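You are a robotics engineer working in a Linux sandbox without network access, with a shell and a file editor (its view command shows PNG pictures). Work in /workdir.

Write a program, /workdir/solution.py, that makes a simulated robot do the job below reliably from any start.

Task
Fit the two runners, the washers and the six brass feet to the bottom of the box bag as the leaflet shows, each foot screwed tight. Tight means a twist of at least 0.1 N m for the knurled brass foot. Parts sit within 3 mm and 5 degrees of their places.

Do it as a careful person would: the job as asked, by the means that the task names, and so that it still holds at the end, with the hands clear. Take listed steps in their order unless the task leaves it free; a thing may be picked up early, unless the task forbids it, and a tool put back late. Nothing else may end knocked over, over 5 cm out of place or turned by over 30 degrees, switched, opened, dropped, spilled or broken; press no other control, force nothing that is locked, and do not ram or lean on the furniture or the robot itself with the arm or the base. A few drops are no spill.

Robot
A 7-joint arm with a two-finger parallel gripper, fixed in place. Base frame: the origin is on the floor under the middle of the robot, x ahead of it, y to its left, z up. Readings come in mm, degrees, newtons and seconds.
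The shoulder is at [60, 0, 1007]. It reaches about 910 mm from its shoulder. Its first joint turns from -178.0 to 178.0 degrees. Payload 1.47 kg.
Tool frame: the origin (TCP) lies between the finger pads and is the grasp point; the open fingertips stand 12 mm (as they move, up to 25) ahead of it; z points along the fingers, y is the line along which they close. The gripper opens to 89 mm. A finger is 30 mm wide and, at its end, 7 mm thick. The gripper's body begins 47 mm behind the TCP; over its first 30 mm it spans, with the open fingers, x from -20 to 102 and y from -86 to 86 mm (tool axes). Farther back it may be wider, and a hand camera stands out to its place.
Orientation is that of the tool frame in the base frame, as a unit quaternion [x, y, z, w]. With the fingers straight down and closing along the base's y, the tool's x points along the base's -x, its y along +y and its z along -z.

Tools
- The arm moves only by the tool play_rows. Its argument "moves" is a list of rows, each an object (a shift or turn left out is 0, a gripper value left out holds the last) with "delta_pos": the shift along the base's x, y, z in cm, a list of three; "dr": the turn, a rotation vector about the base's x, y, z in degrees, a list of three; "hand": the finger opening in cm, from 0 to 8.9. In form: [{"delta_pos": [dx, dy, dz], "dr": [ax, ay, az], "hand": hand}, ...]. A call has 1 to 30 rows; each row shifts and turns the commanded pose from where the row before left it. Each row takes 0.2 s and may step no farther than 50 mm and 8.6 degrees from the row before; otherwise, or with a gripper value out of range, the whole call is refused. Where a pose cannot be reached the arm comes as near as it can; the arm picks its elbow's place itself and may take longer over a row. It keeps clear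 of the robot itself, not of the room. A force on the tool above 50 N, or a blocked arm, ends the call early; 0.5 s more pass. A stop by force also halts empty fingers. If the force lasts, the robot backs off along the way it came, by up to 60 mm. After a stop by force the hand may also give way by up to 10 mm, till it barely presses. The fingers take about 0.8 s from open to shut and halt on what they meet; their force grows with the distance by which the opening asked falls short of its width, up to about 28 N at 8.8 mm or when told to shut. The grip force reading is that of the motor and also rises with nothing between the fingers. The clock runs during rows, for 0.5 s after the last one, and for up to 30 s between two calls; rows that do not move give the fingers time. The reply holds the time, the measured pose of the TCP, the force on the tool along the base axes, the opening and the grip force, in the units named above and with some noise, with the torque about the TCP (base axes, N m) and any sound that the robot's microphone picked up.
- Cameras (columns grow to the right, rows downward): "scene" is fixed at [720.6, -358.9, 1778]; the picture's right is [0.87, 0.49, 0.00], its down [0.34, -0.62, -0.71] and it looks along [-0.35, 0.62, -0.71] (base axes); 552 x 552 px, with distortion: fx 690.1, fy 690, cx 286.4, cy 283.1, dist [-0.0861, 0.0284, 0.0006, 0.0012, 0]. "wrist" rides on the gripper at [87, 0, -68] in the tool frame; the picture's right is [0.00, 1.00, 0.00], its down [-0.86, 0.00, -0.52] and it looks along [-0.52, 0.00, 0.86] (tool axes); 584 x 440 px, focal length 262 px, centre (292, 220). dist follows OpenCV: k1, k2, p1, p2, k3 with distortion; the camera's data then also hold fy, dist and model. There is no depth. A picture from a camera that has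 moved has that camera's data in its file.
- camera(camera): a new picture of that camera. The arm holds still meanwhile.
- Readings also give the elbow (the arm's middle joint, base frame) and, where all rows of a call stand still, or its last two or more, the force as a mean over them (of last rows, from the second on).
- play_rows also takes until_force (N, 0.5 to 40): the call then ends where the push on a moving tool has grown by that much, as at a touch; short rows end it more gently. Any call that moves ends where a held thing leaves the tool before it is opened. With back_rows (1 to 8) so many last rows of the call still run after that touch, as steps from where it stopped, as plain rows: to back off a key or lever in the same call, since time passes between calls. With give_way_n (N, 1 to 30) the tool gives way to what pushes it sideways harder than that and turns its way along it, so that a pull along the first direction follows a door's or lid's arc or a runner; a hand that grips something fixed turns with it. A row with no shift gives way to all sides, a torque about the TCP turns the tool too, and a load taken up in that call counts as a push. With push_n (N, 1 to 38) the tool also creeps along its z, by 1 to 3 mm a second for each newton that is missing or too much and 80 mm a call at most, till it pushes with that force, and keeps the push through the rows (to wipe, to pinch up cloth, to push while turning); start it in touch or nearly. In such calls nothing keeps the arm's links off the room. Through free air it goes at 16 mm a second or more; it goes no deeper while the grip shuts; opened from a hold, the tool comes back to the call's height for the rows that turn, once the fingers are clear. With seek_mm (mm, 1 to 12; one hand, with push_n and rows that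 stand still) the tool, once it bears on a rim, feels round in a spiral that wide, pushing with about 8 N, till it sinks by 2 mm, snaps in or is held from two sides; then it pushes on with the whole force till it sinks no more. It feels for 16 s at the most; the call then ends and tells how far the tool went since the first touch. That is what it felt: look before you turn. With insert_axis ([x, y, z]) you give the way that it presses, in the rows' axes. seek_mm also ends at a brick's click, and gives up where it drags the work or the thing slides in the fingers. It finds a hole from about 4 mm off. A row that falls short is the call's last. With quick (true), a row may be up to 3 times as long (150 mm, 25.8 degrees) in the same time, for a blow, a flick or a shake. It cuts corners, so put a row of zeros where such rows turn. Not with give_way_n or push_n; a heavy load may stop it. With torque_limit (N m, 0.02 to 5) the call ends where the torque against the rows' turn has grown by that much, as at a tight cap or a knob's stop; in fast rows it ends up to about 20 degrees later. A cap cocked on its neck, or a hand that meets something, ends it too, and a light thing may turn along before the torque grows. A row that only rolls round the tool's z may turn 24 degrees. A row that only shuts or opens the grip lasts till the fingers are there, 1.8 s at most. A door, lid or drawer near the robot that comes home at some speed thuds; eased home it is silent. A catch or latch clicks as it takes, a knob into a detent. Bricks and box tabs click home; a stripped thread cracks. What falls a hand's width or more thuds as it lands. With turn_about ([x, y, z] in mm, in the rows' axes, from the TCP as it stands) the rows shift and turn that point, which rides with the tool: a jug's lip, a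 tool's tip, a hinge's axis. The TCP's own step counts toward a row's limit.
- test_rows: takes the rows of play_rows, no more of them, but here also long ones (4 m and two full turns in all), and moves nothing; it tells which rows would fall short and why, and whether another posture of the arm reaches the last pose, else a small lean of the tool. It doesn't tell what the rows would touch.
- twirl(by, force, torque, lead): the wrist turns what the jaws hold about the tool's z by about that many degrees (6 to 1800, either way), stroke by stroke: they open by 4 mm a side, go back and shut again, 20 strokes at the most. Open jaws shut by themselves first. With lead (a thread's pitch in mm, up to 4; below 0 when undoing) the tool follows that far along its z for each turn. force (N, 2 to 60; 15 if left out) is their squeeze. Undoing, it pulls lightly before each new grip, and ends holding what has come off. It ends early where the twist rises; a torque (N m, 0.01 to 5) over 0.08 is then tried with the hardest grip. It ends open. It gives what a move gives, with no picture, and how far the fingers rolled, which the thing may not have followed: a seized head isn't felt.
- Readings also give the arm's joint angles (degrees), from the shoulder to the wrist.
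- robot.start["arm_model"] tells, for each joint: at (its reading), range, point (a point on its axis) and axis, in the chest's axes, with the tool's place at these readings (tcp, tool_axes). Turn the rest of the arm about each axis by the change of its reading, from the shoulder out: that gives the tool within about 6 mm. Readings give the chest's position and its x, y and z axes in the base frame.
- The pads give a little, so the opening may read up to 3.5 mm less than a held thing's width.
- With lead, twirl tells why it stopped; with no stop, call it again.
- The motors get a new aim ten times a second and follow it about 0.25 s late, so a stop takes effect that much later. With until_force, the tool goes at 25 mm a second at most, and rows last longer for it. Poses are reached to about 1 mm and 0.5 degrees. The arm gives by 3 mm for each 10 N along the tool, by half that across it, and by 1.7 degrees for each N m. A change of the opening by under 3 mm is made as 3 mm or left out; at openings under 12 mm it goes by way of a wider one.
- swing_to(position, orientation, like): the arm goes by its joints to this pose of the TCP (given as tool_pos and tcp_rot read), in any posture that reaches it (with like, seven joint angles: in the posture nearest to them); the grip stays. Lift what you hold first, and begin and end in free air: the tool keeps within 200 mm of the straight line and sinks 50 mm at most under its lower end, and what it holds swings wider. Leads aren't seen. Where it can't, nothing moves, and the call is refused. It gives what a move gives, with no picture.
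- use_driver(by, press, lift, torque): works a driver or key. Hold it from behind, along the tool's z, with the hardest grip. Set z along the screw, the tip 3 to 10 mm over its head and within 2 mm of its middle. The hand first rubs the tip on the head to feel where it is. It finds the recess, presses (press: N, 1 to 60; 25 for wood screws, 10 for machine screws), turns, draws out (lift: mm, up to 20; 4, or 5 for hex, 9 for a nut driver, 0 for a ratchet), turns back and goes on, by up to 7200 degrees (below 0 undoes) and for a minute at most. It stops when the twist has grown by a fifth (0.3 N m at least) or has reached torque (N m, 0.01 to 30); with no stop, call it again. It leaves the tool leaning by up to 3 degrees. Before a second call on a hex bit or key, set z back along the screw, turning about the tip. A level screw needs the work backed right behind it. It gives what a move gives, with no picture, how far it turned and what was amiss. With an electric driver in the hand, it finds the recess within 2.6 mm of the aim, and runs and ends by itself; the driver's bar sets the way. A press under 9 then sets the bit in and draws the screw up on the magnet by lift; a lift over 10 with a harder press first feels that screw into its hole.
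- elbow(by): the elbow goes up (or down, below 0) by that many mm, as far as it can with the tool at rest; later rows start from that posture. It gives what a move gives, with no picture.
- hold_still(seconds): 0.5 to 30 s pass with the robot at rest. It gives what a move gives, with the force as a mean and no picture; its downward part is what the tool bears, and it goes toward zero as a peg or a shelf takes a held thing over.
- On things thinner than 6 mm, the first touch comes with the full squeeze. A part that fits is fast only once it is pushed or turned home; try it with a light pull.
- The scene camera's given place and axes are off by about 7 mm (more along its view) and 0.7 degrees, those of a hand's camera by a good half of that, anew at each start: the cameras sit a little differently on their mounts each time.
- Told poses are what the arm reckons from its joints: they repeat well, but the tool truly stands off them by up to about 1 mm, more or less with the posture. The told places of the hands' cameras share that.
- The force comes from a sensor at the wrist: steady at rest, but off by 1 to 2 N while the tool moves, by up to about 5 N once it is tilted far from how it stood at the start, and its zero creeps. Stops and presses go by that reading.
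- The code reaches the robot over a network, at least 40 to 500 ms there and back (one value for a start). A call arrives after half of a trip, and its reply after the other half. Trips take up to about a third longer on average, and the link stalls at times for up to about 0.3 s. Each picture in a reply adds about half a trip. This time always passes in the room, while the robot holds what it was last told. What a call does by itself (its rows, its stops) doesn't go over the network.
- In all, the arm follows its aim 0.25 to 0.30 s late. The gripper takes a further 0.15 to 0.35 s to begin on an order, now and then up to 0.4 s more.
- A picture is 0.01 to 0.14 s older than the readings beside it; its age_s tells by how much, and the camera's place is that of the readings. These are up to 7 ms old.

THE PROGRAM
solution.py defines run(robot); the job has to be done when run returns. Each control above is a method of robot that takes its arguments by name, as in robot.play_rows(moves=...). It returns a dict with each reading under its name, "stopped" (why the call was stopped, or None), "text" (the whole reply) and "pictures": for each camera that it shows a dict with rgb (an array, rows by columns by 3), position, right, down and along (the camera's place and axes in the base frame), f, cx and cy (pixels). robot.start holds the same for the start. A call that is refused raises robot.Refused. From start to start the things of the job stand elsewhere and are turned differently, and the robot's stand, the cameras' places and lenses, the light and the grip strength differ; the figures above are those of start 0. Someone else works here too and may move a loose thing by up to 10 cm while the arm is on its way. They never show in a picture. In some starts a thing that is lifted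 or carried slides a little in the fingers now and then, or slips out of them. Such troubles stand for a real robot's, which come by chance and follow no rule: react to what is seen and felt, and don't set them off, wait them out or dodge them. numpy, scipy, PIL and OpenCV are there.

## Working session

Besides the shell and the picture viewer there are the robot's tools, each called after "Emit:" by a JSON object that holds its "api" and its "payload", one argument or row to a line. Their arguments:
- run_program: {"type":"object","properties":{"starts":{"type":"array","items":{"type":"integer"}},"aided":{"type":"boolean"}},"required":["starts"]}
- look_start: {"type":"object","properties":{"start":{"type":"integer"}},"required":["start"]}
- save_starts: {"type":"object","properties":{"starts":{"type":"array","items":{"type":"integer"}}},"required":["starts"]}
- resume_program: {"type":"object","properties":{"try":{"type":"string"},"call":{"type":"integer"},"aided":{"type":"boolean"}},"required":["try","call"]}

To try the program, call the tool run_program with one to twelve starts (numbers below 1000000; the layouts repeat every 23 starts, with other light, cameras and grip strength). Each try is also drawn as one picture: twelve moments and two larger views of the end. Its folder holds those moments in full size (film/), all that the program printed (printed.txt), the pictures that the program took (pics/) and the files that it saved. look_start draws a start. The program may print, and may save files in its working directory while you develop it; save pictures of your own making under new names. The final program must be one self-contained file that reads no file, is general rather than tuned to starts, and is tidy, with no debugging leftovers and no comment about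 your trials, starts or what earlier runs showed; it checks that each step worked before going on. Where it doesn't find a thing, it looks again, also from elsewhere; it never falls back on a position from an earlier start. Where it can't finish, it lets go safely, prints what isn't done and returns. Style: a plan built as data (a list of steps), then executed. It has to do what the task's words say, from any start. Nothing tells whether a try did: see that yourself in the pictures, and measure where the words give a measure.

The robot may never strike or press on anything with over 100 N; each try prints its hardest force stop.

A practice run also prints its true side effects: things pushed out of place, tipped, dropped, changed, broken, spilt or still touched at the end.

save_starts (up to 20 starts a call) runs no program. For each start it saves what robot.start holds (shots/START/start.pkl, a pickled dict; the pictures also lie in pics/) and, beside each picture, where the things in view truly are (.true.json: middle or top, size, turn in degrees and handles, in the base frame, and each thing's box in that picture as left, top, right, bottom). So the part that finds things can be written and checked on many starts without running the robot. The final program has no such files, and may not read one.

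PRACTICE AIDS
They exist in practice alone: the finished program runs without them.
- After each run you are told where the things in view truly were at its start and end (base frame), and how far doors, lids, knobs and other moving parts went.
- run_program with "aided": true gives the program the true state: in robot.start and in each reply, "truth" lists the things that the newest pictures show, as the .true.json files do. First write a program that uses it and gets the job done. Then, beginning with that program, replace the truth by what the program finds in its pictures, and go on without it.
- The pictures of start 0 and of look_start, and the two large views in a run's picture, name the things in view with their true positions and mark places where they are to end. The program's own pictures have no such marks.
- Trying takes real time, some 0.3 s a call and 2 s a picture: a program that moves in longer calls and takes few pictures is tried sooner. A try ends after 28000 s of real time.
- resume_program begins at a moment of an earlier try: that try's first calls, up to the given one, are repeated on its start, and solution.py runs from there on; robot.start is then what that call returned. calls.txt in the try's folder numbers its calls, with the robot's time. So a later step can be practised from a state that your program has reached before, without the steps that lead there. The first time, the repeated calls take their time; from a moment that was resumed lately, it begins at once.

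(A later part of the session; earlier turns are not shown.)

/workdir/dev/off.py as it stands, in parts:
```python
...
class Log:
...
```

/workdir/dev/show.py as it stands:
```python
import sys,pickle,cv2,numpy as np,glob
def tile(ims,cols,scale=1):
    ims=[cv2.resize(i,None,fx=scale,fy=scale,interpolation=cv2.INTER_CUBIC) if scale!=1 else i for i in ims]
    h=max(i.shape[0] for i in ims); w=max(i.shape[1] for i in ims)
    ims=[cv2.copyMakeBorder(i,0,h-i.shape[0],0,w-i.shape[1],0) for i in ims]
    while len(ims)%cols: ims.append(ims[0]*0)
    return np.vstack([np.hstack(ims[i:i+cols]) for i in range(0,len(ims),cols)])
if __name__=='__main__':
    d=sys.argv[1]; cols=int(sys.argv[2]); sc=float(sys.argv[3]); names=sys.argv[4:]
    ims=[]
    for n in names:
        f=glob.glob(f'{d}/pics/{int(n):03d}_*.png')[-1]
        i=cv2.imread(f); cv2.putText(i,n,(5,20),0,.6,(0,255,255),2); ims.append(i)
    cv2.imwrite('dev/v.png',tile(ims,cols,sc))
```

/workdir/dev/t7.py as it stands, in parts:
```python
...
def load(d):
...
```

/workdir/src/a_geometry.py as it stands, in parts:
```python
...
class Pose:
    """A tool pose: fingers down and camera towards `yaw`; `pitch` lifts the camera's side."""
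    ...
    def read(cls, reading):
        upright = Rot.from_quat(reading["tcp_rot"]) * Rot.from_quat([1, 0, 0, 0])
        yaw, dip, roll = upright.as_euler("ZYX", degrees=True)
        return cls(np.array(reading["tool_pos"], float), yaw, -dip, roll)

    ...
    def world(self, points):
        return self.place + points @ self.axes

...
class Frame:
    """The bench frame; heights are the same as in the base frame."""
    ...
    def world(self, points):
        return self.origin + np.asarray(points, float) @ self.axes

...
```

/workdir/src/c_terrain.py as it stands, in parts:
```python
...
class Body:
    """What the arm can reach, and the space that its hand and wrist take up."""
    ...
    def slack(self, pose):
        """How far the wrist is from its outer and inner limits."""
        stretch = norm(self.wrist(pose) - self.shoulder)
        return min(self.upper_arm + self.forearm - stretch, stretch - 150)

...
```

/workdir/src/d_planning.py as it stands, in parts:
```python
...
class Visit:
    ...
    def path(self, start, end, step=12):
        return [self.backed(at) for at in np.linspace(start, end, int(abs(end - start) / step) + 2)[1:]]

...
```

Emit:
{"api": "run_program", "payload": {
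  "starts": [17,13,20,9,15,3,10,7,0,5,14,1],
  "aided": true
}}

```text
start 17: the program ran to its end; ended at 377 s after 214 calls; force stops 0; side effects: none; picture: runs/022_start17/film.png
truly, at the start (base frame, mm): tan leather runner middle [294.0, 373.0, 759.0], turned -49.0 degrees; tan leather runner middle [336.0, 410.0, 759.0], turned -49.0 degrees; black washer middle [223.0, 573.0, 758.0], turned -29.0 degrees; black washer middle [252.0, 626.0, 758.0], turned -29.0 degrees; black washer middle [281.0, 678.0, 758.0], turned -29.0 degrees; black washer middle [462.0, 250.0, 758.0], turned -47.0 degrees; black washer middle [506.0, 291.0, 758.0], turned -47.0 degrees; black washer middle [550.0, 332.0, 758.0], turned -47.0 degrees; knurled brass foot middle [189.0, 495.0, 747.0], turned 5.0 degrees; knurled brass foot middle [269.0, 779.0, 747.0], turned -105.0 degrees; knurled brass foot middle [437.0, 314.0, 747.0], turned 152.0 degrees; knurled brass foot middle [517.0, 159.0, 747.0], turned 30.0 degrees; knurled brass foot middle [626.0, 301.0, 750.0], turned 144.0 degrees; red tint bottle middle [550.0, 135.0, 782.0], turned -49.0 degrees; black tint bottle middle [606.0, 190.0, 782.0], turned -25.0 degrees; fittings board middle [524.0, 271.0, 751.0], turned -47.0 degrees
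truly, at the end (base frame, mm): tan leather runner middle [436.0, 542.0, 867.0], turned -45.0 degrees; tan leather runner middle [383.0, 490.0, 867.0], turned -45.0 degrees; black washer middle [380.0, 546.0, 865.0], turned -112.0 degrees; black washer middle [252.0, 626.0, 758.0], turned -29.0 degrees; black washer middle [375.0, 601.0, 873.0], turned -58.0 degrees; black washer middle [462.0, 250.0, 758.0], turned -47.0 degrees; black washer middle [506.0, 291.0, 758.0], turned -47.0 degrees; black washer middle [550.0, 332.0, 758.0], turned -47.0 degrees; knurled brass foot middle [189.0, 495.0, 747.0], turned 5.0 degrees; knurled brass foot middle [269.0, 779.0, 747.0], turned -105.0 degrees; knurled brass foot middle [437.0, 314.0, 747.0], turned 152.0 degrees; knurled brass foot middle [517.0, 159.0, 747.0], turned 30.0 degrees; knurled brass foot middle [626.0, 301.0, 750.0], turned 144.0 degrees; upturned box bag middle [407.0, 514.0, 816.0], turned -45.0 degrees; runner rest middle [315.0, 392.0, 747.0], turned -49.0 degrees; fittings board middle [228.0, 638.0, 751.0], turned -29.0 degrees
lay the near runner: the runner is not where it was seen
put on the far middle washer: the washer does not sit in its place
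put on the far middle washer: the stud is not where it was
put on the far middle washer: the stud is not where it was
put on the far middle washer: the stud is not where it was
put on the far middle washer: the stud is not where it was
put on the far middle washer: the stud is not where it was
Not done: put on the far middle washer; put on the far right washer; put on the near left washer; put on the near middle washer; put on the near right washer; screw on the far left foot; screw on the far middle foot; screw on the far right foot; screw on the near left foot; screw on the near middle foot; screw on the near right foot

start 13: the program ran to its end; ended at 1367 s after 636 calls; force stops 0; side effects: none; picture: runs/022_start13/film.png
truly, at the start (base frame, mm): tan leather runner middle [234.0, 332.0, 759.0], turned -36.0 degrees; tan leather runner middle [267.0, 377.0, 759.0], turned -36.0 degrees; black washer middle [162.0, 544.0, 758.0], turned -45.0 degrees; black washer middle [204.0, 586.0, 758.0], turned -45.0 degrees; black washer middle [247.0, 629.0, 758.0], turned -45.0 degrees; black washer middle [458.0, 296.0, 758.0], turned -69.0 degrees; black washer middle [514.0, 317.0, 758.0], turned -69.0 degrees; black washer middle [570.0, 339.0, 758.0], turned -69.0 degrees; knurled brass foot middle [292.0, 674.0, 747.0], turned -44.0 degrees; knurled brass foot middle [92.0, 528.0, 747.0], turned -97.0 degrees; knurled brass foot middle [215.0, 539.0, 747.0], turned 50.0 degrees; knurled brass foot middle [542.0, 229.0, 749.0], turned 30.0 degrees; knurled brass foot middle [590.0, 441.0, 747.0], turned 22.0 degrees; knurled brass foot middle [423.0, 163.0, 747.0], turned -120.0 degrees; runner rest middle [251.0, 355.0, 747.0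], turned -36.0 degrees; fittings board middle [185.0, 605.0, 751.0], turned -45.0 degrees
truly, at the end (base frame, mm): tan leather runner middle [348.0, 456.0, 867.0], turned 135.0 degrees; tan leather runner middle [400.0, 507.0, 867.0], turned -45.0 degrees; black washer middle [288.0, 516.0, 873.0], turned -56.0 degrees; black washer middle [408.0, 395.0, 873.0], turned -70.0 degrees; black washer middle [460.0, 447.0, 873.0], turned -67.0 degrees; black washer middle [400.0, 508.0, 873.0], turned -39.0 degrees; black washer middle [348.0, 455.0, 873.0], turned -41.0 degrees; knurled brass foot middle [460.0, 447.0, 886.0], turned -52.0 degrees; knurled brass foot middle [604.0, 408.0, 749.0], turned -95.0 degrees; knurled brass foot middle [288.0, 515.0, 886.0], turned -60.0 degrees; knurled brass foot middle [608.0, 428.0, 747.0], turned 59.0 degrees; upturned box bag middle [372.0, 479.0, 816.0], turned -45.0 degrees; runner rest middle [251.0, 355.0, 747.0], turned -36.0 degrees; fittings board middle [185.0, 605.0, 751.0], turned -45.0 degrees; fittings board middle [516.0, 285.0, 751.0], turned -70.0 degrees; leaflet middle [484.0, 680.0, 873.0], turned -41.0 degrees
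lay the far runner: the arm was stopped: stopped in row 9: the held thing left the tool; the commanded pose is now the measured one
screw on the far middle foot: the foot does not sit in its place
screw on the near middle foot: the foot is not where it was seen
screw on the near middle foot: no loose foot is seen
screw on the near middle foot: no loose foot is seen
screw on the near middle foot: no loose foot is seen
screw on the near middle foot: no loose foot is seen
screw on the near middle foot: no loose foot is seen
Not done: screw on the near middle foot; screw on the near right foot

start 20: the program ran to its end; ended at 1151 s after 479 calls; force stops 0; side effects: none; picture: runs/022_start20/film.png
truly, at the start (base frame, mm): tan leather runner middle [179.0, 319.0, 759.0], turned -48.0 degrees; tan leather runner middle [221.0, 356.0, 759.0], turned -48.0 degrees; black washer middle [114.0, 601.0, 758.0], turned -49.0 degrees; black washer middle [159.0, 641.0, 758.0], turned -49.0 degrees; black washer middle [205.0, 680.0, 758.0], turned -49.0 degrees; black washer middle [414.0, 311.0, 758.0], turned -44.0 degrees; black washer middle [456.0, 355.0, 758.0], turned -44.0 degrees; black washer middle [497.0, 398.0, 758.0], turned -44.0 degrees; knurled brass foot middle [80.0, 435.0, 747.0], turned -5.0 degrees; knurled brass foot middle [160.0, 721.0, 755.0], turned -93.0 degrees; knurled brass foot middle [125.0, 523.0, 747.0], turned 76.0 degrees; knurled brass foot middle [573.0, 306.0, 747.0], turned -175.0 degrees; knurled brass foot middle [428.0, 230.0, 747.0], turned 99.0 degrees; knurled brass foot middle [351.0, 292.0, 747.0], turned -76.0 degrees; runner rest middle [200.0, 337.0, 747.0], turned -48.0 degrees; upturned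 box bag middle [301.0, 478.0, 816.0], turned -45.0 degrees
truly, at the end (base frame, mm): tan leather runner middle [330.0, 506.0, 867.0], turned -45.0 degrees; tan leather runner middle [279.0, 455.0, 867.0], turned -45.0 degrees; black washer middle [271.0, 567.0, 873.0], turned -66.0 degrees; black washer middle [218.0, 514.0, 873.0], turned -30.0 degrees; black washer middle [279.0, 455.0, 873.0], turned -55.0 degrees; black washer middle [338.0, 394.0, 873.0], turned -23.0 degrees; black washer middle [390.0, 446.0, 873.0], turned -29.0 degrees; black washer middle [330.0, 506.0, 873.0], turned 33.0 degrees; knurled brass foot middle [218.0, 514.0, 886.0], turned -41.0 degrees; knurled brass foot middle [390.0, 446.0, 886.0], turned 14.0 degrees; knurled brass foot middle [270.0, 567.0, 886.0], turned 62.0 degrees; knurled brass foot middle [278.0, 454.0, 886.0], turned -62.0 degrees; knurled brass foot middle [338.0, 394.0, 886.0], turned -157.0 degrees; knurled brass foot middle [330.0, 506.0, 886.0], turned -17.0 degrees; upturned box bag middle [302.0, 478.0, 816.0], turned -45.0 degrees; runner rest middle [200.0, 337.0, 747.0], turned -48.0 degrees
screw on the far left foot: the arm was stopped: stopped in row 4: the held thing left the tool; the commanded pose is now the measured one
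screw on the near middle foot: the arm was stopped: stopped in row 6: the held thing left the tool; the commanded pose is now the measured one
screw on the near right foot: the arm was stopped: stopped in row 5: the held thing left the tool; the commanded pose is now the measured one
The job is done.

start 9: the program ran to its end; ended at 1147 s after 537 calls; force stops 0; side effects: none; picture: runs/022_start9/film.png
truly, at the start (base frame, mm): tan leather runner middle [279.0, 152.0, 759.0], turned -90.0 degrees; tan leather runner middle [335.0, 152.0, 759.0], turned -90.0 degrees; black washer middle [326.0, 395.0, 758.0], turned -88.0 degrees; black washer middle [386.0, 398.0, 758.0], turned -88.0 degrees; black washer middle [446.0, 400.0, 758.0], turned -88.0 degrees; black washer middle [383.0, -17.0, 758.0], turned -89.0 degrees; black washer middle [443.0, -16.0, 758.0], turned -89.0 degrees; black washer middle [503.0, -16.0, 758.0], turned -89.0 degrees; knurled brass foot middle [220.0, 224.0, 747.0], turned -155.0 degrees; knurled brass foot middle [576.0, 462.0, 747.0], turned 51.0 degrees; knurled brass foot middle [282.0, 311.0, 747.0], turned -19.0 degrees; knurled brass foot middle [433.0, -129.0, 747.0], turned -142.0 degrees; knurled brass foot middle [556.0, -28.0, 747.0], turned -74.0 degrees; knurled brass foot middle [313.0, -52.0, 747.0], turned 112.0 degrees; upturned box bag middle [451.0, 175.0, 816.0], turned -90.0 degrees; fittings board middle [385.0, 425.0, 751.0], turned -88.0 degrees
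truly, at the end (base frame, mm): tan leather runner middle [490.0, 176.0, 867.0], turned -90.0 degrees; tan leather runner middle [416.0, 176.0, 867.0], turned -90.0 degrees; black washer middle [490.0, 91.0, 873.0], turned -136.0 degrees; black washer middle [490.0, 176.0, 873.0], turned -118.0 degrees; black washer middle [416.0, 176.0, 873.0], turned -99.0 degrees; black washer middle [416.0, 261.0, 873.0], turned -41.0 degrees; black washer middle [416.0, 91.0, 873.0], turned -54.0 degrees; knurled brass foot middle [220.0, 224.0, 747.0], turned -155.0 degrees; knurled brass foot middle [416.0, 176.0, 886.0], turned 111.0 degrees; knurled brass foot middle [416.0, 261.0, 886.0], turned 12.0 degrees; knurled brass foot middle [490.0, 91.0, 886.0], turned 37.0 degrees; knurled brass foot middle [490.0, 261.0, 886.0], turned 51.0 degrees; knurled brass foot middle [490.0, 176.0, 886.0], turned -152.0 degrees; upturned box bag middle [450.0, 176.0, 816.0], turned -90.0 degrees; runner rest middle [307.0, 152.0, 747.0], turned -90.0 degrees; fittings board middle [443.0, -43.0, 751.0], turned -89.0 degrees
lay the near runner: the runner is not where it was seen
screw on the far right foot: the arm was stopped: it fell short
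screw on the near right foot: the arm was stopped: it fell short
screw on the near right foot: the arm was stopped: it fell short
screw on the near right foot: the arm was stopped: it fell short
screw on the near right foot: the arm was stopped: it fell short
screw on the near right foot: the arm was stopped: it fell short
screw on the near right foot: the arm was stopped: it fell short
Not done: screw on the near right foot

start 15: the program ran to its end; ended at 521 s after 279 calls; force stops 0; side effects: none; picture: runs/022_start15/film.png
truly, at the start (base frame, mm): tan leather runner middle [251.0, 420.0, 759.0], turned -50.0 degrees; tan leather runner middle [294.0, 456.0, 759.0], turned -50.0 degrees; black washer middle [137.0, 622.0, 758.0], turned -44.0 degrees; black washer middle [179.0, 666.0, 758.0], turned -44.0 degrees; black washer middle [220.0, 709.0, 758.0], turned -44.0 degrees; black washer middle [403.0, 238.0, 758.0], turned -14.0 degrees; black washer middle [418.0, 296.0, 758.0], turned -14.0 degrees; black washer middle [432.0, 354.0, 758.0], turned -14.0 degrees; knurled brass foot middle [175.0, 553.0, 747.0], turned -75.0 degrees; knurled brass foot middle [41.0, 571.0, 747.0], turned 54.0 degrees; knurled brass foot middle [331.0, 789.0, 747.0], turned 162.0 degrees; knurled brass foot middle [517.0, 607.0, 747.0], turned 119.0 degrees; knurled brass foot middle [215.0, 378.0, 747.0], turned 53.0 degrees; knurled brass foot middle [456.0, 662.0, 747.0], turned 83.0 degrees
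truly, at the end (base frame, mm): tan leather runner middle [400.0, 578.0, 867.0], turned -45.0 degrees; tan leather runner middle [347.0, 525.0, 867.0], turned -45.0 degrees; black washer middle [287.0, 585.0, 873.0], turned -56.0 degrees; black washer middle [347.0, 525.0, 873.0], turned -54.0 degrees; black washer middle [460.0, 517.0, 873.0], turned -71.0 degrees; black washer middle [407.0, 465.0, 873.0], turned 38.0 degrees; black washer middle [339.0, 638.0, 873.0], turned -2.0 degrees; black washer middle [399.0, 577.0, 873.0], turned -6.0 degrees; knurled brass foot middle [404.0, 521.0, 870.0], turned -102.0 degrees; knurled brass foot middle [41.0, 571.0, 747.0], turned 54.0 degrees; knurled brass foot middle [331.0, 789.0, 747.0], turned 162.0 degrees; knurled brass foot middle [215.0, 378.0, 747.0], turned 53.0 degrees; knurled brass foot middle [456.0, 662.0, 747.0], turned 83.0 degrees; upturned box bag middle [372.0, 549.0, 816.0], turned -45.0 degrees; runner rest middle [273.0, 438.0, 747.0], turned -50.0 degrees; fittings board middle [444.0, 289.0, 751.0], turned -14.0 degrees
lay the far runner: the runner does not go on its stud
lay the near runner: the runner is not where it was seen
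put on the far middle washer: the washer is not seen in the jaws as expected
screw on the far left foot: the foot's stud cannot be reached
screw on the far left foot: the foot's stud cannot be reached
screw on the far left foot: the foot's stud cannot be reached
screw on the far left foot: the foot's stud cannot be reached
screw on the far left foot: the foot's stud cannot be reached
screw on the far left foot: the foot's stud cannot be reached
Not done: screw on the far left foot; screw on the far middle foot; screw on the far right foot; screw on the near left foot; screw on the near middle foot; screw on the near right foot

start 3: the program ran to its end; ended at 1010 s after 423 calls; force stops 0; side effects: none; picture: runs/022_start3/film.png
truly, at the start (base frame, mm): tan leather runner middle [155.0, 435.0, 759.0], turned -34.0 degrees; tan leather runner middle [187.0, 482.0, 759.0], turned -34.0 degrees; black washer middle [77.0, 584.0, 758.0], turned -47.0 degrees; black washer middle [121.0, 626.0, 758.0], turned -47.0 degrees; black washer middle [164.0, 667.0, 758.0], turned -47.0 degrees; black washer middle [362.0, 349.0, 758.0], turned -43.0 degrees; black washer middle [403.0, 393.0, 758.0], turned -43.0 degrees; black washer middle [444.0, 437.0, 758.0], turned -43.0 degrees; knurled brass foot middle [185.0, 765.0, 747.0], turned 125.0 degrees; knurled brass foot middle [-5.0, 547.0, 747.0], turned 87.0 degrees; knurled brass foot middle [250.0, 718.0, 747.0], turned 169.0 degrees; knurled brass foot middle [534.0, 439.0, 747.0], turned 88.0 degrees; knurled brass foot middle [444.0, 589.0, 747.0], turned -55.0 degrees; knurled brass foot middle [493.0, 301.0, 747.0], turned -103.0 degrees; upturned box bag middle [301.0, 549.0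, 816.0], turned -45.0 degrees; runner rest middle [171.0, 458.0, 747.0], turned -34.0 degrees
truly, at the end (base frame, mm): tan leather runner middle [330.0, 576.0, 867.0], turned -45.0 degrees; tan leather runner middle [277.0, 525.0, 867.0], turned -45.0 degrees; black washer middle [390.0, 516.0, 873.0], turned -76.0 degrees; black washer middle [217.0, 584.0, 873.0], turned -107.0 degrees; black washer middle [329.0, 576.0, 873.0], turned -27.0 degrees; black washer middle [277.0, 524.0, 873.0], turned 34.0 degrees; black washer middle [337.0, 464.0, 873.0], turned 25.0 degrees; knurled brass foot middle [329.0, 577.0, 886.0], turned 168.0 degrees; knurled brass foot middle [337.0, 464.0, 886.0], turned 179.0 degrees; knurled brass foot middle [389.0, 516.0, 886.0], turned -37.0 degrees; knurled brass foot middle [277.0, 524.0, 886.0], turned -3.0 degrees; knurled brass foot middle [217.0, 584.0, 886.0], turned -96.0 degrees; upturned box bag middle [301.0, 548.0, 816.0], turned -45.0 degrees; runner rest middle [171.0, 458.0, 747.0], turned -34.0 degrees; fittings board middle [102.0, 645.0, 751.0], turned -47.0 degrees; fittings board middle [423.0, 375.0, 751.0], turned -43.0 degrees
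lay the near runner: the runner is not where it was seen
screw on the far right foot: the foot has moved
The job is done.

start 10: the program ran to its end; ended at 238 s after 127 calls; force stops 0; side effects: none; picture: runs/022_start10/film.png
truly, at the start (base frame, mm): tan leather runner middle [216.0, 441.0, 759.0], turned -32.0 degrees; tan leather runner middle [246.0, 488.0, 759.0], turned -32.0 degrees; black washer middle [126.0, 650.0, 758.0], turned -45.0 degrees; black washer middle [169.0, 692.0, 758.0], turned -45.0 degrees; black washer middle [211.0, 735.0, 758.0], turned -45.0 degrees; black washer middle [395.0, 370.0, 758.0], turned -43.0 degrees; black washer middle [435.0, 415.0, 758.0], turned -43.0 degrees; black washer middle [476.0, 459.0, 758.0], turned -43.0 degrees; knurled brass foot middle [111.0, 795.0, 747.0], turned 175.0 degrees; knurled brass foot middle [143.0, 589.0, 747.0], turned 108.0 degrees; knurled brass foot middle [35.0, 668.0, 747.0], turned 160.0 degrees; knurled brass foot middle [362.0, 270.0, 747.0], turned 147.0 degrees; knurled brass foot middle [507.0, 380.0, 755.0], turned -32.0 degrees; knurled brass foot middle [564.0, 372.0, 747.0], turned -31.0 degrees; red tint bottle middle [479.0, 205.0, 782.0], turned -49.0 degrees; brown polish jar middle [535.0, 150.0, 766.0], turned -50.0 degrees
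truly, at the end (base frame, mm): tan leather runner middle [365.0, 612.0, 867.0], turned -45.0 degrees; tan leather runner middle [313.0, 560.0, 867.0], turned -45.0 degrees; black washer middle [368.0, 556.0, 865.0], turned -90.0 degrees; black washer middle [169.0, 692.0, 758.0], turned -45.0 degrees; black washer middle [395.0, 370.0, 758.0], turned -43.0 degrees; black washer middle [435.0, 415.0, 758.0], turned -43.0 degrees; black washer middle [476.0, 459.0, 758.0], turned -43.0 degrees; knurled brass foot middle [111.0, 795.0, 747.0], turned 175.0 degrees; knurled brass foot middle [143.0, 589.0, 747.0], turned 108.0 degrees; knurled brass foot middle [35.0, 668.0, 747.0], turned 160.0 degrees; knurled brass foot middle [362.0, 270.0, 747.0], turned 147.0 degrees; knurled brass foot middle [507.0, 380.0, 755.0], turned -32.0 degrees; knurled brass foot middle [564.0, 372.0, 747.0], turned -31.0 degrees; upturned box bag middle [337.0, 584.0, 816.0], turned -45.0 degrees; runner rest middle [231.0, 464.0, 747.0], turned -32.0 degrees; fittings board middle [455.0, 396.0, 751.0], turned -43.0 degrees
lay the near runner: the runner is not where it was seen
put on the far left washer: the washer's stud cannot be reached
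put on the far left washer: the washer's stud cannot be reached
put on the far left washer: the washer's stud cannot be reached
put on the far left washer: the washer's stud cannot be reached
put on the far left washer: the washer's stud cannot be reached
put on the far left washer: the washer's stud cannot be reached
Not done: put on the far left washer; put on the far middle washer; put on the far right washer; put on the near left washer; put on the near middle washer; put on the near right washer; screw on the far left foot; screw on the far middle foot; screw on the far right foot; screw on the near left foot; screw on the near middle foot; screw on the near right foot

start 7: the program ran to its end; ended at 166 s after 88 calls; force stops 0; side effects: none; picture: runs/022_start7/film.png
truly, at the start (base frame, mm): tan leather runner middle [453.0, 257.0, 759.0], turned -83.0 degrees; tan leather runner middle [508.0, 264.0, 759.0], turned -83.0 degrees; black washer middle [549.0, 420.0, 758.0], turned -90.0 degrees; black washer middle [609.0, 420.0, 758.0], turned -90.0 degrees; black washer middle [669.0, 420.0, 758.0], turned -90.0 degrees; black washer middle [535.0, 37.0, 758.0], turned -90.0 degrees; black washer middle [595.0, 38.0, 758.0], turned -90.0 degrees; black washer middle [655.0, 38.0, 758.0], turned -90.0 degrees; knurled brass foot middle [445.0, 398.0, 747.0], turned -114.0 degrees; knurled brass foot middle [760.0, 434.0, 747.0], turned 3.0 degrees; knurled brass foot middle [732.0, 518.0, 747.0], turned -55.0 degrees; knurled brass foot middle [752.0, 3.0, 747.0], turned 87.0 degrees; knurled brass foot middle [749.0, 71.0, 747.0], turned -114.0 degrees; knurled brass foot middle [556.0, -77.0, 747.0], turned 74.0 degrees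; red tint bottle middle [484.0, -144.0, 782.0], turned -94.0 degrees; brown polish jar middle [484.0, -222.0, 766.0], turned -95.0 degrees
truly, at the end (base frame, mm): tan leather runner middle [691.0, 225.0, 867.0], turned -90.0 degrees; tan leather runner middle [617.0, 225.0, 867.0], turned -90.0 degrees; black washer middle [654.0, 182.0, 865.0], turned -135.0 degrees; black washer middle [609.0, 420.0, 758.0], turned -90.0 degrees; black washer middle [669.0, 420.0, 758.0], turned -90.0 degrees; black washer middle [535.0, 37.0, 758.0], turned -90.0 degrees; black washer middle [595.0, 38.0, 758.0], turned -90.0 degrees; black washer middle [655.0, 38.0, 758.0], turned -90.0 degrees; knurled brass foot middle [445.0, 398.0, 747.0], turned -114.0 degrees; knurled brass foot middle [760.0, 434.0, 747.0], turned 3.0 degrees; knurled brass foot middle [732.0, 518.0, 747.0], turned -55.0 degrees; knurled brass foot middle [752.0, 3.0, 747.0], turned 87.0 degrees; knurled brass foot middle [749.0, 71.0, 747.0], turned -114.0 degrees; knurled brass foot middle [556.0, -77.0, 747.0], turned 74.0 degrees; upturned box bag middle [651.0, 225.0, 816.0], turned -90.0 degrees; runner rest middle [480.0, 261.0, 747.0], turned -83.0 degrees
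put on the far left washer: the washer's stud cannot be reached
put on the far left washer: the washer's stud cannot be reached
put on the far left washer: the washer's stud cannot be reached
put on the far left washer: the washer's stud cannot be reached
put on the far left washer: the washer's stud cannot be reached
put on the far left washer: the washer's stud cannot be reached
Not done: put on the far left washer; put on the far middle washer; put on the far right washer; put on the near left washer; put on the near middle washer; put on the near right washer; screw on the far left foot; screw on the far middle foot; screw on the far right foot; screw on the near left foot; screw on the near middle foot; screw on the near right foot

start 0: the program ran to its end; ended at 1272 s after 490 calls; force stops 0; side effects: none; picture: runs/022_start0/film.png
truly, at the start (base frame, mm): tan leather runner middle [234.0, 350.0, 759.0], turned -49.0 degrees; tan leather runner middle [276.0, 386.0, 759.0], turned -49.0 degrees; black washer middle [168.0, 590.0, 758.0], turned -45.0 degrees; black washer middle [211.0, 632.0, 758.0], turned -45.0 degrees; black washer middle [253.0, 674.0, 758.0], turned -45.0 degrees; black washer middle [438.0, 268.0, 758.0], turned -45.0 degrees; black washer middle [480.0, 311.0, 758.0], turned -45.0 degrees; black washer middle [522.0, 353.0, 758.0], turned -45.0 degrees; knurled brass foot middle [186.0, 521.0, 747.0], turned -140.0 degrees; knurled brass foot middle [120.0, 494.0, 747.0], turned 46.0 degrees; knurled brass foot middle [287.0, 628.0, 747.0], turned -131.0 degrees; knurled brass foot middle [621.0, 399.0, 747.0], turned -124.0 degrees; knurled brass foot middle [548.0, 487.0, 747.0], turned -13.0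 degrees; knurled brass foot middle [536.0, 429.0, 747.0], turned -77.0 degrees; runner rest middle [255.0, 368.0, 747.0], turned -49.0 degrees; upturned box bag middle [372.0, 478.0, 816.0], turned -45.0 degrees
truly, at the end (base frame, mm): tan leather runner middle [400.0, 507.0, 867.0], turned -45.0 degrees; tan leather runner middle [348.0, 455.0, 867.0], turned -45.0 degrees; black washer middle [407.0, 395.0, 873.0], turned -68.0 degrees; black washer middle [287.0, 515.0, 873.0], turned -56.0 degrees; black washer middle [339.0, 567.0, 873.0], turned -59.0 degrees; black washer middle [400.0, 507.0, 873.0], turned -12.0 degrees; black washer middle [460.0, 448.0, 873.0], turned -29.0 degrees; black washer middle [347.0, 455.0, 873.0], turned -11.0 degrees; knurled brass foot middle [400.0, 507.0, 886.0], turned -157.0 degrees; knurled brass foot middle [339.0, 567.0, 886.0], turned 77.0 degrees; knurled brass foot middle [287.0, 515.0, 886.0], turned -163.0 degrees; knurled brass foot middle [407.0, 395.0, 886.0], turned -48.0 degrees; knurled brass foot middle [460.0, 447.0, 886.0], turned 32.0 degrees; knurled brass foot middle [347.0, 455.0, 886.0], turned 85.0 degrees; upturned box bag middle [371.0, 479.0, 816.0], turned -45.0 degrees; runner rest middle [255.0, 368.0, 747.0], turned -49.0 degrees
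lay the near runner: the runner is not where it was seen
put on the far left washer: the washer is not seen in the jaws as expected
put on the far middle washer: the washer is not seen in the jaws as expected
The job is done.

start 5: the program ran to its end; ended at 1204 s after 492 calls; force stops 0; side effects: none; picture: runs/022_start5/film.png
truly, at the start (base frame, mm): tan leather runner middle [263.0, 406.0, 759.0], turned -49.0 degrees; tan leather runner middle [306.0, 442.0, 759.0], turned -49.0 degrees; black washer middle [178.0, 603.0, 758.0], turned -39.0 degrees; black washer middle [216.0, 649.0, 758.0], turned -39.0 degrees; black washer middle [254.0, 696.0, 758.0], turned -39.0 degrees; black washer middle [456.0, 359.0, 758.0], turned -41.0 degrees; black washer middle [495.0, 404.0, 758.0], turned -41.0 degrees; black washer middle [535.0, 449.0, 758.0], turned -41.0 degrees; knurled brass foot middle [112.0, 531.0, 747.0], turned 144.0 degrees; knurled brass foot middle [151.0, 751.0, 747.0], turned 41.0 degrees; knurled brass foot middle [376.0, 313.0, 747.0], turned 123.0 degrees; knurled brass foot middle [597.0, 523.0, 747.0], turned 31.0 degrees; knurled brass foot middle [479.0, 254.0, 747.0], turned 130.0 degrees; upturned box bag middle [372.0, 549.0, 816.0], turned -45.0 degrees; runner rest middle [284.0, 424.0, 747.0], turned -49.0 degrees; fittings board middle [515.0, 386.0, 751.0], turned -41.0 degrees
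truly, at the end (base frame, mm): tan leather runner middle [398.0, 578.0, 867.0], turned -45.0 degrees; tan leather runner middle [347.0, 525.0, 867.0], turned -45.0 degrees; black washer middle [459.0, 518.0, 873.0], turned -59.0 degrees; black washer middle [407.0, 465.0, 873.0], turned -111.0 degrees; black washer middle [347.0, 526.0, 873.0], turned -69.0 degrees; black washer middle [287.0, 585.0, 873.0], turned -4.0 degrees; black washer middle [339.0, 637.0, 873.0], turned 6.0 degrees; black washer middle [399.0, 578.0, 873.0], turned -12.0 degrees; knurled brass foot middle [347.0, 525.0, 886.0], turned 174.0 degrees; knurled brass foot middle [459.0, 518.0, 886.0], turned -149.0 degrees; knurled brass foot middle [339.0, 638.0, 886.0], turned -168.0 degrees; knurled brass foot middle [287.0, 585.0, 886.0], turned 135.0 degrees; knurled brass foot middle [399.0, 578.0, 886.0], turned -154.0 degrees; upturned box bag middle [371.0, 549.0, 816.0], turned -45.0 degrees; runner rest middle [285.0, 424.0, 747.0], turned -49.0 degrees; fittings board middle [195.0, 666.0, 751.0], turned -39.0 degrees
lay the near runner: the runner is not where it was seen
screw on the near right foot: the foot cannot be reached where it lies
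screw on the near right foot: the foot cannot be reached where it lies
screw on the near right foot: the foot cannot be reached where it lies
screw on the near right foot: the foot cannot be reached where it lies
screw on the near right foot: the foot cannot be reached where it lies
screw on the near right foot: the foot cannot be reached where it lies
Not done: screw on the near right foot

start 14: the program ran to its end; ended at 995 s after 407 calls; force stops 0; side effects: none; picture: runs/022_start14/film.png
truly, at the start (base frame, mm): tan leather runner middle [308.0, 358.0, 759.0], turned -47.0 degrees; tan leather runner middle [350.0, 396.0, 759.0], turned -47.0 degrees; black washer middle [212.0, 575.0, 758.0], turned -45.0 degrees; black washer middle [255.0, 617.0, 758.0], turned -45.0 degrees; black washer middle [297.0, 660.0, 758.0], turned -45.0 degrees; black washer middle [473.0, 304.0, 758.0], turned -45.0 degrees; black washer middle [515.0, 346.0, 758.0], turned -45.0 degrees; black washer middle [558.0, 388.0, 758.0], turned -45.0 degrees; knurled brass foot middle [121.0, 642.0, 747.0], turned -25.0 degrees; knurled brass foot middle [193.0, 706.0, 747.0], turned 67.0 degrees; knurled brass foot middle [147.0, 518.0, 747.0], turned -95.0 degrees; knurled brass foot middle [627.0, 446.0, 747.0], turned 111.0 degrees; knurled brass foot middle [465.0, 191.0, 747.0], turned 164.0 degrees; knurled brass foot middle [574.0, 504.0, 747.0], turned -48.0 degrees; upturned box bag middle [407.0, 514.0, 816.0], turned -45.0 degrees; runner rest middle [329.0, 377.0, 747.0], turned -47.0 degrees
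truly, at the end (base frame, mm): tan leather runner middle [383.0, 488.0, 867.0], turned 135.0 degrees; tan leather runner middle [436.0, 540.0, 867.0], turned -45.0 degrees; black washer middle [376.0, 601.0, 873.0], turned -49.0 degrees; black washer middle [443.0, 428.0, 873.0], turned -116.0 degrees; black washer middle [323.0, 549.0, 873.0], turned -75.0 degrees; black washer middle [384.0, 488.0, 873.0], turned -5.0 degrees; black washer middle [495.0, 481.0, 873.0], turned -26.0 degrees; black washer middle [436.0, 541.0, 873.0], turned -38.0 degrees; knurled brass foot middle [443.0, 428.0, 886.0], turned 109.0 degrees; knurled brass foot middle [496.0, 480.0, 886.0], turned -144.0 degrees; knurled brass foot middle [435.0, 541.0, 886.0], turned -38.0 degrees; knurled brass foot middle [323.0, 548.0, 886.0], turned -170.0 degrees; knurled brass foot middle [375.0, 601.0, 886.0], turned -105.0 degrees; knurled brass foot middle [383.0, 488.0, 886.0], turned 18.0 degrees; upturned box bag middle [407.0, 512.0, 816.0], turned -45.0 degrees; runner rest middle [329.0, 377.0, 747.0], turned -47.0 degrees
lay the far runner: the arm was stopped: stopped in row 7: the held thing left the tool; the commanded pose is now the measured one
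screw on the far middle foot: the foot has moved
The job is done.

start 1: the program ran to its end; ended at 846 s after 362 calls; force stops 0; side effects: none; picture: runs/022_start1/film.png
truly, at the start (base frame, mm): tan leather runner middle [333.0, 173.0, 759.0], turned -89.0 degrees; tan leather runner middle [389.0, 173.0, 759.0], turned -89.0 degrees; black washer middle [449.0, 370.0, 758.0], turned -90.0 degrees; black washer middle [509.0, 370.0, 758.0], turned -90.0 degrees; black washer middle [569.0, 370.0, 758.0], turned -90.0 degrees; black washer middle [380.0, -7.0, 758.0], turned -89.0 degrees; black washer middle [440.0, -6.0, 758.0], turned -89.0 degrees; black washer middle [500.0, -5.0, 758.0], turned -89.0 degrees; knurled brass foot middle [366.0, 354.0, 747.0], turned 28.0 degrees; knurled brass foot middle [634.0, 346.0, 747.0], turned 32.0 degrees; knurled brass foot middle [489.0, 484.0, 747.0], turned 42.0 degrees; knurled brass foot middle [698.0, 152.0, 747.0], turned 97.0 degrees; knurled brass foot middle [661.0, 87.0, 747.0], turned -131.0 degrees; knurled brass foot middle [608.0, -109.0, 747.0], turned 39.0 degrees; fittings board middle [440.0, -33.0, 751.0], turned -89.0 degrees; red tint bottle middle [384.0, -194.0, 782.0], turned -94.0 degrees
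truly, at the end (base frame, mm): tan leather runner middle [591.0, 176.0, 867.0], turned -90.0 degrees; tan leather runner middle [518.0, 175.0, 867.0], turned -90.0 degrees; black washer middle [518.0, 259.0, 873.0], turned -105.0 degrees; black washer middle [592.0, 260.0, 873.0], turned -107.0 degrees; black washer middle [518.0, 174.0, 873.0], turned -99.0 degrees; black washer middle [592.0, 175.0, 873.0], turned -72.0 degrees; black washer middle [517.0, 90.0, 873.0], turned -76.0 degrees; black washer middle [591.0, 89.0, 873.0], turned -46.0 degrees; knurled brass foot middle [592.0, 260.0, 886.0], turned 74.0 degrees; knurled brass foot middle [518.0, 260.0, 886.0], turned 91.0 degrees; knurled brass foot middle [518.0, 175.0, 886.0], turned -176.0 degrees; knurled brass foot middle [592.0, 175.0, 886.0], turned 107.0 degrees; knurled brass foot middle [518.0, 90.0, 886.0], turned -27.0 degrees; knurled brass foot middle [592.0, 90.0, 886.0], turned 127.0 degrees; upturned box bag middle [552.0, 175.0, 816.0], turned -90.0 degrees; runner rest middle [361.0, 173.0, 747.0], turned -89.0 degrees
screw on the far left foot: the foot has moved
The job is done.
```

```bash
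cd /workdir && cat > dev/t34.py <<'EOF'
exec(open('dev/off.py').read())
import os
for d in sorted(glob.glob('runs/0[12][239]_start*')):
    s=int(d.split('start')[1])
    if not os.path.exists(d+'/log.pkl'): continue
    if '013' in d: c,f=dict(pickle.load(open(d+'/log.pkl','rb')))['frame']; fr=Frame(c,f); 
    elif '012' in d: continue
    else: fr=Log(d[5:]).frame
    if '013' in d and s not in (12,18,19): continue
    if '019' in d and s not in (2,11): continue
    b=Body(pickle.load(open(f'shots/{s}/start.pkl','rb')))
    print(s,'sh',b.shoulder.round(),[round(b.slack(Pose(fr.world([37,85,z]),0)),1) for z in (903,920,935,953)],'mid',round(b.slack(Pose(fr.world([37,0,935]),0))),end=' ;; ')
print(b.hand_length,b.upper_arm,b.forearm,b.wrist_offset)
print()
for s in range(23):
    st=pickle.load(open(f'shots/{s}/start.pkl','rb')); print(s,Body(st).shoulder.round(),end=' ')
EOF
python3 dev/t34.py; echo; for s in 17 3; do grep -B7 -A1 -m1 "!!" runs/022_start$s/trace.txt | cut -c1-130; done; grep -B8 -A12 "does not sit" runs/022_start17/trace.txt | cut -c1-130
```

```text
12 sh [  60.   -0. 1007.] [np.float64(39.7), np.float64(35.5), np.float64(31.4), np.float64(26.1)] mid 53 ;; 18 sh [  60.    0. 1007.] [np.float64(54.1), np.float64(49.8), np.float64(45.6), np.float64(40.1)] mid 72 ;; 19 sh [  60.    0. 1007.] [np.float64(82.1), np.float64(77.5), np.float64(73.2), np.float64(67.4)] mid 108 ;; 11 sh [  60.    0. 1007.] [np.float64(26.4), np.float64(22.3), np.float64(18.3), np.float64(13.1)] mid 45 ;; 2 sh [  60.    0. 1007.] [np.float64(26.1), np.float64(22.0), np.float64(18.0), np.float64(12.8)] mid 45 ;; 0 sh [  60.   -0. 1007.] [np.float64(74.7), np.float64(70.2), np.float64(65.9), np.float64(60.2)] mid 87 ;; 1 sh [  60.   -0. 1007.] [np.float64(113.4), np.float64(108.6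), np.float64(104.0), np.float64(97.9)] mid 134 ;; 10 sh [  60.    0. 1007.] [np.float64(-5.8), np.float64(-9.7), np.float64(-13.5), np.float64(-18.5)] mid 17 ;; 13 sh [  60.    0. 1007.] [np.float64(75.2), np.float64(70.8), np.float64(66.5), np.float64(60.8)] mid 87 ;; 14 sh [  60.    0. 1007.] [np.float64(28.7), np.float64(24.6), np.float64(20.6), np.float64(15.3)] mid 40 ;; 15 sh [  60.    0. 1007.] [np.float64(12.9), np.float64(8.8), np.float64(4.9), np.float64(-0.2)] mid 30 ;; 17 sh [  60.    0. 1007.] [np.float64(29.0), np.float64(24.9), np.float64(20.8), np.float64(15.6)] mid 40 ;; 20 sh [  60.    0. 1007.] [np.float64(102.1), np.float64(97.5), np.float64(92.9), np.float64(87.0)] mid 122 ;; 3 sh [  60.    0. 1007.] [np.float64(37.1), np.float64(32.9), np.float64(28.9), np.float64(23.5)] mid 61 ;; 5 sh [  60.    0. 1007.] [np.float64(12.7), np.float64(8.7), np.float64(4.8), np.float64(-0.3)] mid 30 ;; 7 sh [  60.   -0. 1007.] [np.float64(6.0), np.float64(2.1), np.float64(-1.8), np.float64(-6.9)] mid 30 ;; 9 sh [  60.   -0. 1007.] [np.float64(197.9), np.float64(192.2), np.float64(186.7), np.float64(179.6)] mid 222 ;; 246.79724 297.68266660993214 351.14192287449816 76.0535712924081

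0 [  60.   -0. 1007.] 1 [  60.   -0. 1007.] 2 [  60.    0. 1007.] 3 [  60.    0. 1007.] 4 [  60.   -0. 1007.] 5 [  60.    0. 1007.] 6 [  60.   -0. 1007.] 7 [  60.   -0. 1007.] 8 [  60.    0. 1007.] 9 [  60.   -0. 1007.] 10 [  60.    0. 1007.] 11 [  60.    0. 1007.] 12 [  60.   -0. 1007.] 13 [  60.    0. 1007.] 14 [  60.    0. 1007.] 15 [  60.    0. 1007.] 16 [  60.    0. 1007.] 17 [  60.    0. 1007.] 18 [  60.    0. 1007.] 19 [  60.    0. 1007.] 20 [  60.    0. 1007.] 21 [  60.    0. 1007.] 22 [  60.    0. 1007.] 
    56 locate runner [336.1 409.9 759.4] shift [ 0.2 -0.1 -0.4] tilt 0 true-est [-0.3  0.3  0. ] tilt 0
    grasp [-126.3  -23.   759. ] yaw 86 p 0 r -18 o 38 room 12 slack 192 [ 0. -0. 22.] lean -0
    59 last_look runner shift [0.  0.3 0. ] tilt 0.0 err 0.29 true-est [-0.3  0.   0. ] tilt 0
  60 play_rows t111 [331.1 406.2 780.4] F [ 0.2 -0.5 -0.3] g 37.5 J [ 63.  -8. -20.   8. -56.] None []
    rest [ -5.   42.5 881.7] yaw 90 p -8 o 38 room 12 tilt 8
  65 play_rows t123 [373.8 543.5 901.7] F [-0.7  0.1 -0.3] g 27.3 J [ 64.  -3.  -6.  70. -70.] stopped in row 15: the force on the
    72 locate runner [376.1 541.1 880.6] None
  !! 72 the runner is not where it was seen
    map 88 [1, 6, 6] edge 328. top 863.1 [-0.2 -2.1  4.  -0.3  0.1  0.2]
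    59 last_look runner shift [-0.  0.  0.] tilt 0.0 err 0.29 true-est [ 0.6 -0.2 -0.4] tilt 0
  60 play_rows t122 [183.3 479.  778.8] F [ 0.1 -0.1 -0.1] g 38.5 J [114. -35.  24.  17. -86.] None []
    rest [ -5.   42.5 882.4] yaw 90 p -8 o 38 room 12 tilt 8
  64 swing_to t132 [ 232.1  480.1 1030. ] F [ 0.1  0.  -0.5] g 27.3 J [70.  1.  0. 74.  0.] None []
  65 hold_still t133 [ 232.   480.2 1029.8] F [ 0.  -0.1 -0.6] g 27.3 J [70.  1.  0. 74.  0.] None []
  68 play_rows t142 [267.2 579.7 900.4] F [0.1 0.  0. ] g 27.3 J [ 67.   8. -12.  70. -57.] stopped in row 15: the force on the to
    75 locate runner [269.7 577.2 880.8] None
  !! 75 the runner is not where it was seen
    map 91 [1, 6, 6] edge 330. top 863.8 [ 3.7 -0.8 -5.4  0.3  0.4  0. ]
    138 locate washer [223.5 573.1 757.7] shift [-0.  -0.3  0.3] tilt 0 true-est [-0.4  0.2 -0. ] tilt 0
    grasp [-90.7 172.1 758. ] yaw 60 p 0 r 0 o 36 room 9 slack 129 [ 0.   0.  19.9] lean -0
    141 last_look washer shift [-0.2  0.2  0. ] tilt 0.0 err 0.27 true-est [-0.2 -0.1 -0. ] tilt 0
  142 play_rows t265 [223.1 573.3 777.8] F [0.2 0.4 0.5] g 35.6 J [ 57.  21. -18.  48. -20.] None []
    147 line_up washer shift [-0.  -0.9  0.2] tilt 7.4 err 0.90 true-est [ 0.1  0.3 -0.6] tilt 1
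    147 bag_shift stud shift [0.7 0.6 0. ] tilt 0.0 err 0.44 
  149 play_rows t278 [436.1 543.  901.7] F [-0.6 -0.3  0.2] g 23.9 J [49. 10. -8. 71. -1.] stopped in row 11: the force on the too
    152 confirm washer shift [-3.1 -4.2  0. ] tilt 0.0 err 0.80 true-est [3.7 6.7 6.9] tilt 45
  !! 152 the washer does not sit in its place
    157 locate washer [435.4 541.5 873.1] shift [0.8 2.3 7. ] tilt 45 true-est [-0.2  0.2 -0.1] tilt 45
    map 173 [0, 5, 6] edge 328. top 863.1 [-0.2 -2.1  4.  -0.3  0.1  0.2]
  176 swing_to t320 [ 338.2  444.6 1029.8] F [-0.4  0.5  0.6] g 35.6 J [56.  2. -0. 75.  0.] None []
  177 hold_still t321 [ 338.3  444.4 1030.1] F [-0.5  0.3  0.5] g 35.6 J [56.  2. -0. 75.  0.] None []
    181 locate washer [435.9 543.9 880.1] shift [ 0.2 -0.  -0.3] tilt 45 true-est [-0.2  0.1  0.2] tilt 45
    grasp [ 39.2   1.1 879.8] yaw 37 p -5 r 0 o 30 room 10 slack 15 [-12.   -0.   20.5] lean 40
    185 last_look washer shift [-0.  -0.2  0. ] tilt 45.0 err 0.13 true-est [-0.2  0.4  0.2] tilt 45
  186 play_rows t336 [438.2 557.4 898.3] F [-0.4  0.3  0.3] g 29.4 J [ 55.   4.  -6.  84. -23.] None []
    191 line_up washer shift [ 0.2 -0.3 -0.5] tilt 0.6 err 0.56 true-est [0.2 0.3 0.8] tilt 1
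    191 bag_shift stud shift [0. 0. 0.] tilt 0.0 err inf 
  !! 191 the stud is not where it was
    195 line_up washer shift [ 0.2 -0.1 -0.1] tilt 0.1 err 0.56 true-est [-0.3  0.7  1.4] tilt 1
```

```bash
cd /workdir && grep -h -B5 -A2 "not seen in the jaws" runs/022_start0/trace.txt runs/022_start15/trace.txt | grep -v -E "last_look|locate|^--|play_rows" | cut -c1-120; echo; grep -h -B4 -A4 "left the tool; " runs/022_start{13,14,20}/trace.txt | grep -E "grasp|left the|locate|map" | cut -c1-135; echo;  grep -B7 -A6 "does not go" runs/022_start15/trace.txt | cut -c1-110 | grep -v bag_shift
```

```text
  174 swing_to t412 [ 303.   409.7 1030.2] F [ 0.7 -0.5  0.1] g 23.2 J [-61. 121.  -1.  74.   0.] None []
  175 hold_still t414 [ 303.   409.6 1030.1] F [ 0.6 -0.3  0.3] g 23.2 J [-61. 121.  -1.  74.   0.] None []
    178 line_up washer shift [0. 0. 0.] tilt 0.2 err inf true-est [-0.5 -0.7 -0.2] tilt 1
  !! 178 the washer is not seen in the jaws as expected
  181 swing_to t427 [ 303.3  409.9 1030.2] F [ 0.5 -0.4  0. ] g 22.9 J [-60. 120.  -1.  74.   1.] None []
  182 hold_still t428 [ 303.3  409.9 1030.1] F [ 0.6 -0.4  0.1] g 22.9 J [-60. 120.  -1.  74.   1.] None []
  213 swing_to t504 [ 303.3  409.8 1030.6] F [ 0.8 -0.5  0.4] g 23.2 J [-66. 125.  -0.  74.   1.] None []
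  214 hold_still t506 [ 303.3  409.8 1030.5] F [ 1.1 -0.6  0.2] g 23.2 J [-66. 125.  -0.  74.   1.] None []
    217 line_up washer shift [0. 0. 0.] tilt 0.2 err inf true-est [-0.1 -0.5  0.1] tilt 0
  !! 217 the washer is not seen in the jaws as expected
  220 swing_to t519 [ 303.6  409.3 1029.4] F [ 0.6 -0.7  0. ] g 23.2 J [-62. 121.  -1.  74.   0.] None []
  221 hold_still t520 [ 303.7  409.3 1030.5] F [ 0.6 -0.8  0.2] g 23.2 J [-62. 121.  -1.  74.   0.] None []
    grasp [ -98.  -180.3  758. ] yaw 0 p 0 r 0 o 36 room 12 slack 211 [ 0.   0.  19.9] lean 0
    153 line_up washer shift [0. 0. 0.] tilt 0.1 err inf true-est [-0.4 -0.2 -0.4] tilt 0
  !! 153 the washer is not seen in the jaws as expected
    157 line_up washer shift [-0.3  0.  -0.1] tilt 0.1 err 0.71 true-est [0.2 0.3 0.2] tilt 0
    157 bag_shift stud shift [0.1 0.6 0. ] tilt 0.0 err 0.36 

  48 play_rows t85 [233.8 332.4 940.5] F [-0.1  0.1  0.4] g 0. J [-66. 132. -21.  61. -64.] stopped in row 9: the held thing left the t
  !! 48 the arm was stopped: stopped in row 9: the held thing left the tool; the commanded pose is now the measured one
    map 68 [2, 6, 6] edge 328. top 862.8 [ 0.9 -1.9  1.4  0.4 -0.2 -0.2]
    36 locate runner [308.1 358.2 760.5] shift [ 0.8  0.1 -0.1] tilt 0 true-est [-0.9 -0.3 -1.4] tilt 0
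    grasp [-182.3  -40.5  760.4] yaw 88 p 0 r 0 o 38 room 12 slack 211 [ 0.   0.  19.9] lean -0
  42 play_rows t84 [308.3 357.7 940.2] F [ 0.  -0.3 -0.1] g 0. J [ 56.  -1.  -0.  58. -77.] stopped in row 7: the held thing left the t
  !! 42 the arm was stopped: stopped in row 7: the held thing left the tool; the commanded pose is now the measured one
    map 59 [2, 7, 6] edge 330. top 863.9 [ 0.2  0.1  2.8  0.4 -0.2  0.1]
    67 locate runner [349.2 395.9 760.6] shift [ 0.9 -0.3 -1. ] tilt 0 true-est [-0.1  0.4 -0.6] tilt 0
    199 locate foot [ 80.2 435.1 747.1] shift [-0.3  0.1 -0.5] tilt 0 true-est [ 0.1 -0.2  0.4] tilt 0
    grasp [-189.4  125.8  746.6] yaw 45 p 0 r 0 o 30 room 12 slack 210 [ 0.   0.  20.7] lean -0
  205 play_rows t407 [ 80.  434.9 862.7] F [-0.1  0.1 -0.1] g 0. J [72. 16. -1. 45. -2.] stopped in row 4: the held thing left the tool
  !! 205 the arm was stopped: stopped in row 4: the held thing left the tool; the commanded pose is now the measured one
    map 222 [0, 0, 6] edge 328. top 863.2 [-1.6 -1.7 -0.3  0.3 -0.   0.3]
    227 locate foot [125.1 523.5 746.9] shift [-0.2  0.  -0.4] tilt 0 true-est [ 0.1 -0.5  0.5] tilt 0
    grasp [-95.2 156.3 746.5] yaw 105 p 0 r 0 o 46 room 8 slack 207 [-0.  -0.  19.8] lean -0
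    315 locate foot [572.3 305.8 747.1] shift [-0.1 -0.  -0.5] tilt 0 true-est [0.8 0.2 0.4] tilt 0
    grasp [  66.8 -314.1  746.6] yaw -75 p 5 r 0 o 30 room 9 slack 139 [ 0.   0.  20.7] lean 5
  322 play_rows t718 [559.1 312.3 906.7] F [0. 0. 0.] g 0. J [ 45. -14.   1.  58.  62.] stopped in row 6: the held thing left the tool;
  !! 322 the arm was stopped: stopped in row 6: the held thing left the tool; the commanded pose is now the measured one
    map 339 [0, 0, 1] edge 328. top 863.2 [-1.6 -1.7 -0.3  0.3 -0.   0.3]
    344 locate foot [545.1 241.6 749.4] shift [-0.7  0.3 -1.5] tilt 168 true-est [ 0.6  0.1 -0.9] tilt 180
    grasp [   1.9 -339.6  747.9] yaw 73 p -21 r -3 o 44 room 9 slack 197 [-2.5  0.  25.1] lean 147
    417 locate foot [427.7 230.8 751.7] shift [-0.1 -0.3 -4.4] tilt 180 true-est [ 0.4 -0.5 -0.3] tilt 180
    grasp [ -88.7 -264.9  747.3] yaw 8 p -29 r -0 o 46 room 8 slack 157 [-0.2 -0.  26.3] lean 151
  424 play_rows t1003 [467.7 291.9 876.8] F [ 0.  -0.6 -0.3] g 0. J [  8.  44. -30.  97.   3.] stopped in row 5: the held thing left th
  !! 424 the arm was stopped: stopped in row 5: the held thing left the tool; the commanded pose is now the measured one
    map 441 [0, 0, 1] edge 328. top 863.2 [-1.6 -1.7 -0.3  0.3 -0.   0.3]
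    446 locate foot [471.3 208.7 752. ] shift [ 0.7  0.  -3.3] tilt 90 true-est [-0.   0.3  0.3] tilt 87
    grasp [ -72.7 -311.8  748.7] yaw 11 p -8 r -3 o 37 room 6 slack 230 [-4.3  0.  20.9] lean 81

    39 last_look runner shift [0.1 0.1 0. ] tilt 0.0 err 0.39 true-est [-0.1  0.2 -0.1] tilt 0
  40 play_rows t68 [250.6 420.4 779.2] F [0.  0.2 0.3] g 38. J [ 62.   4.  -2.  32. -63.] None []
    45 line_up runner shift [-0.7 -0.3  0.5] tilt 0.2 err 0.46 true-est [ 0.9  0.1 -0.2] tilt 0
  47 play_rows t81 [400.3 578.3 904. ] F [ 0.2  0.  -0.5] g 25.9 J [ 58.   3.  -2.  74. -75.] stopped in row 1
  !! 47 the runner does not go on its stud
    51 line_up runner shift [-0.3  0.  -0.3] tilt 0.2 err 0.33 true-est [-0.  -0.2 -0.8] tilt 0
  53 play_rows t93 [400.2 577.7 887.9] F [-0.1 -0.8  2.2] g 25.9 J [ 58.   3.  -3.  70. -74.] stopped in row 2
    56 confirm runner shift [0.6 0.7 0. ] tilt 0.0 err 0.31 true-est [ 0.6  0.4 -0.5] tilt 0
```

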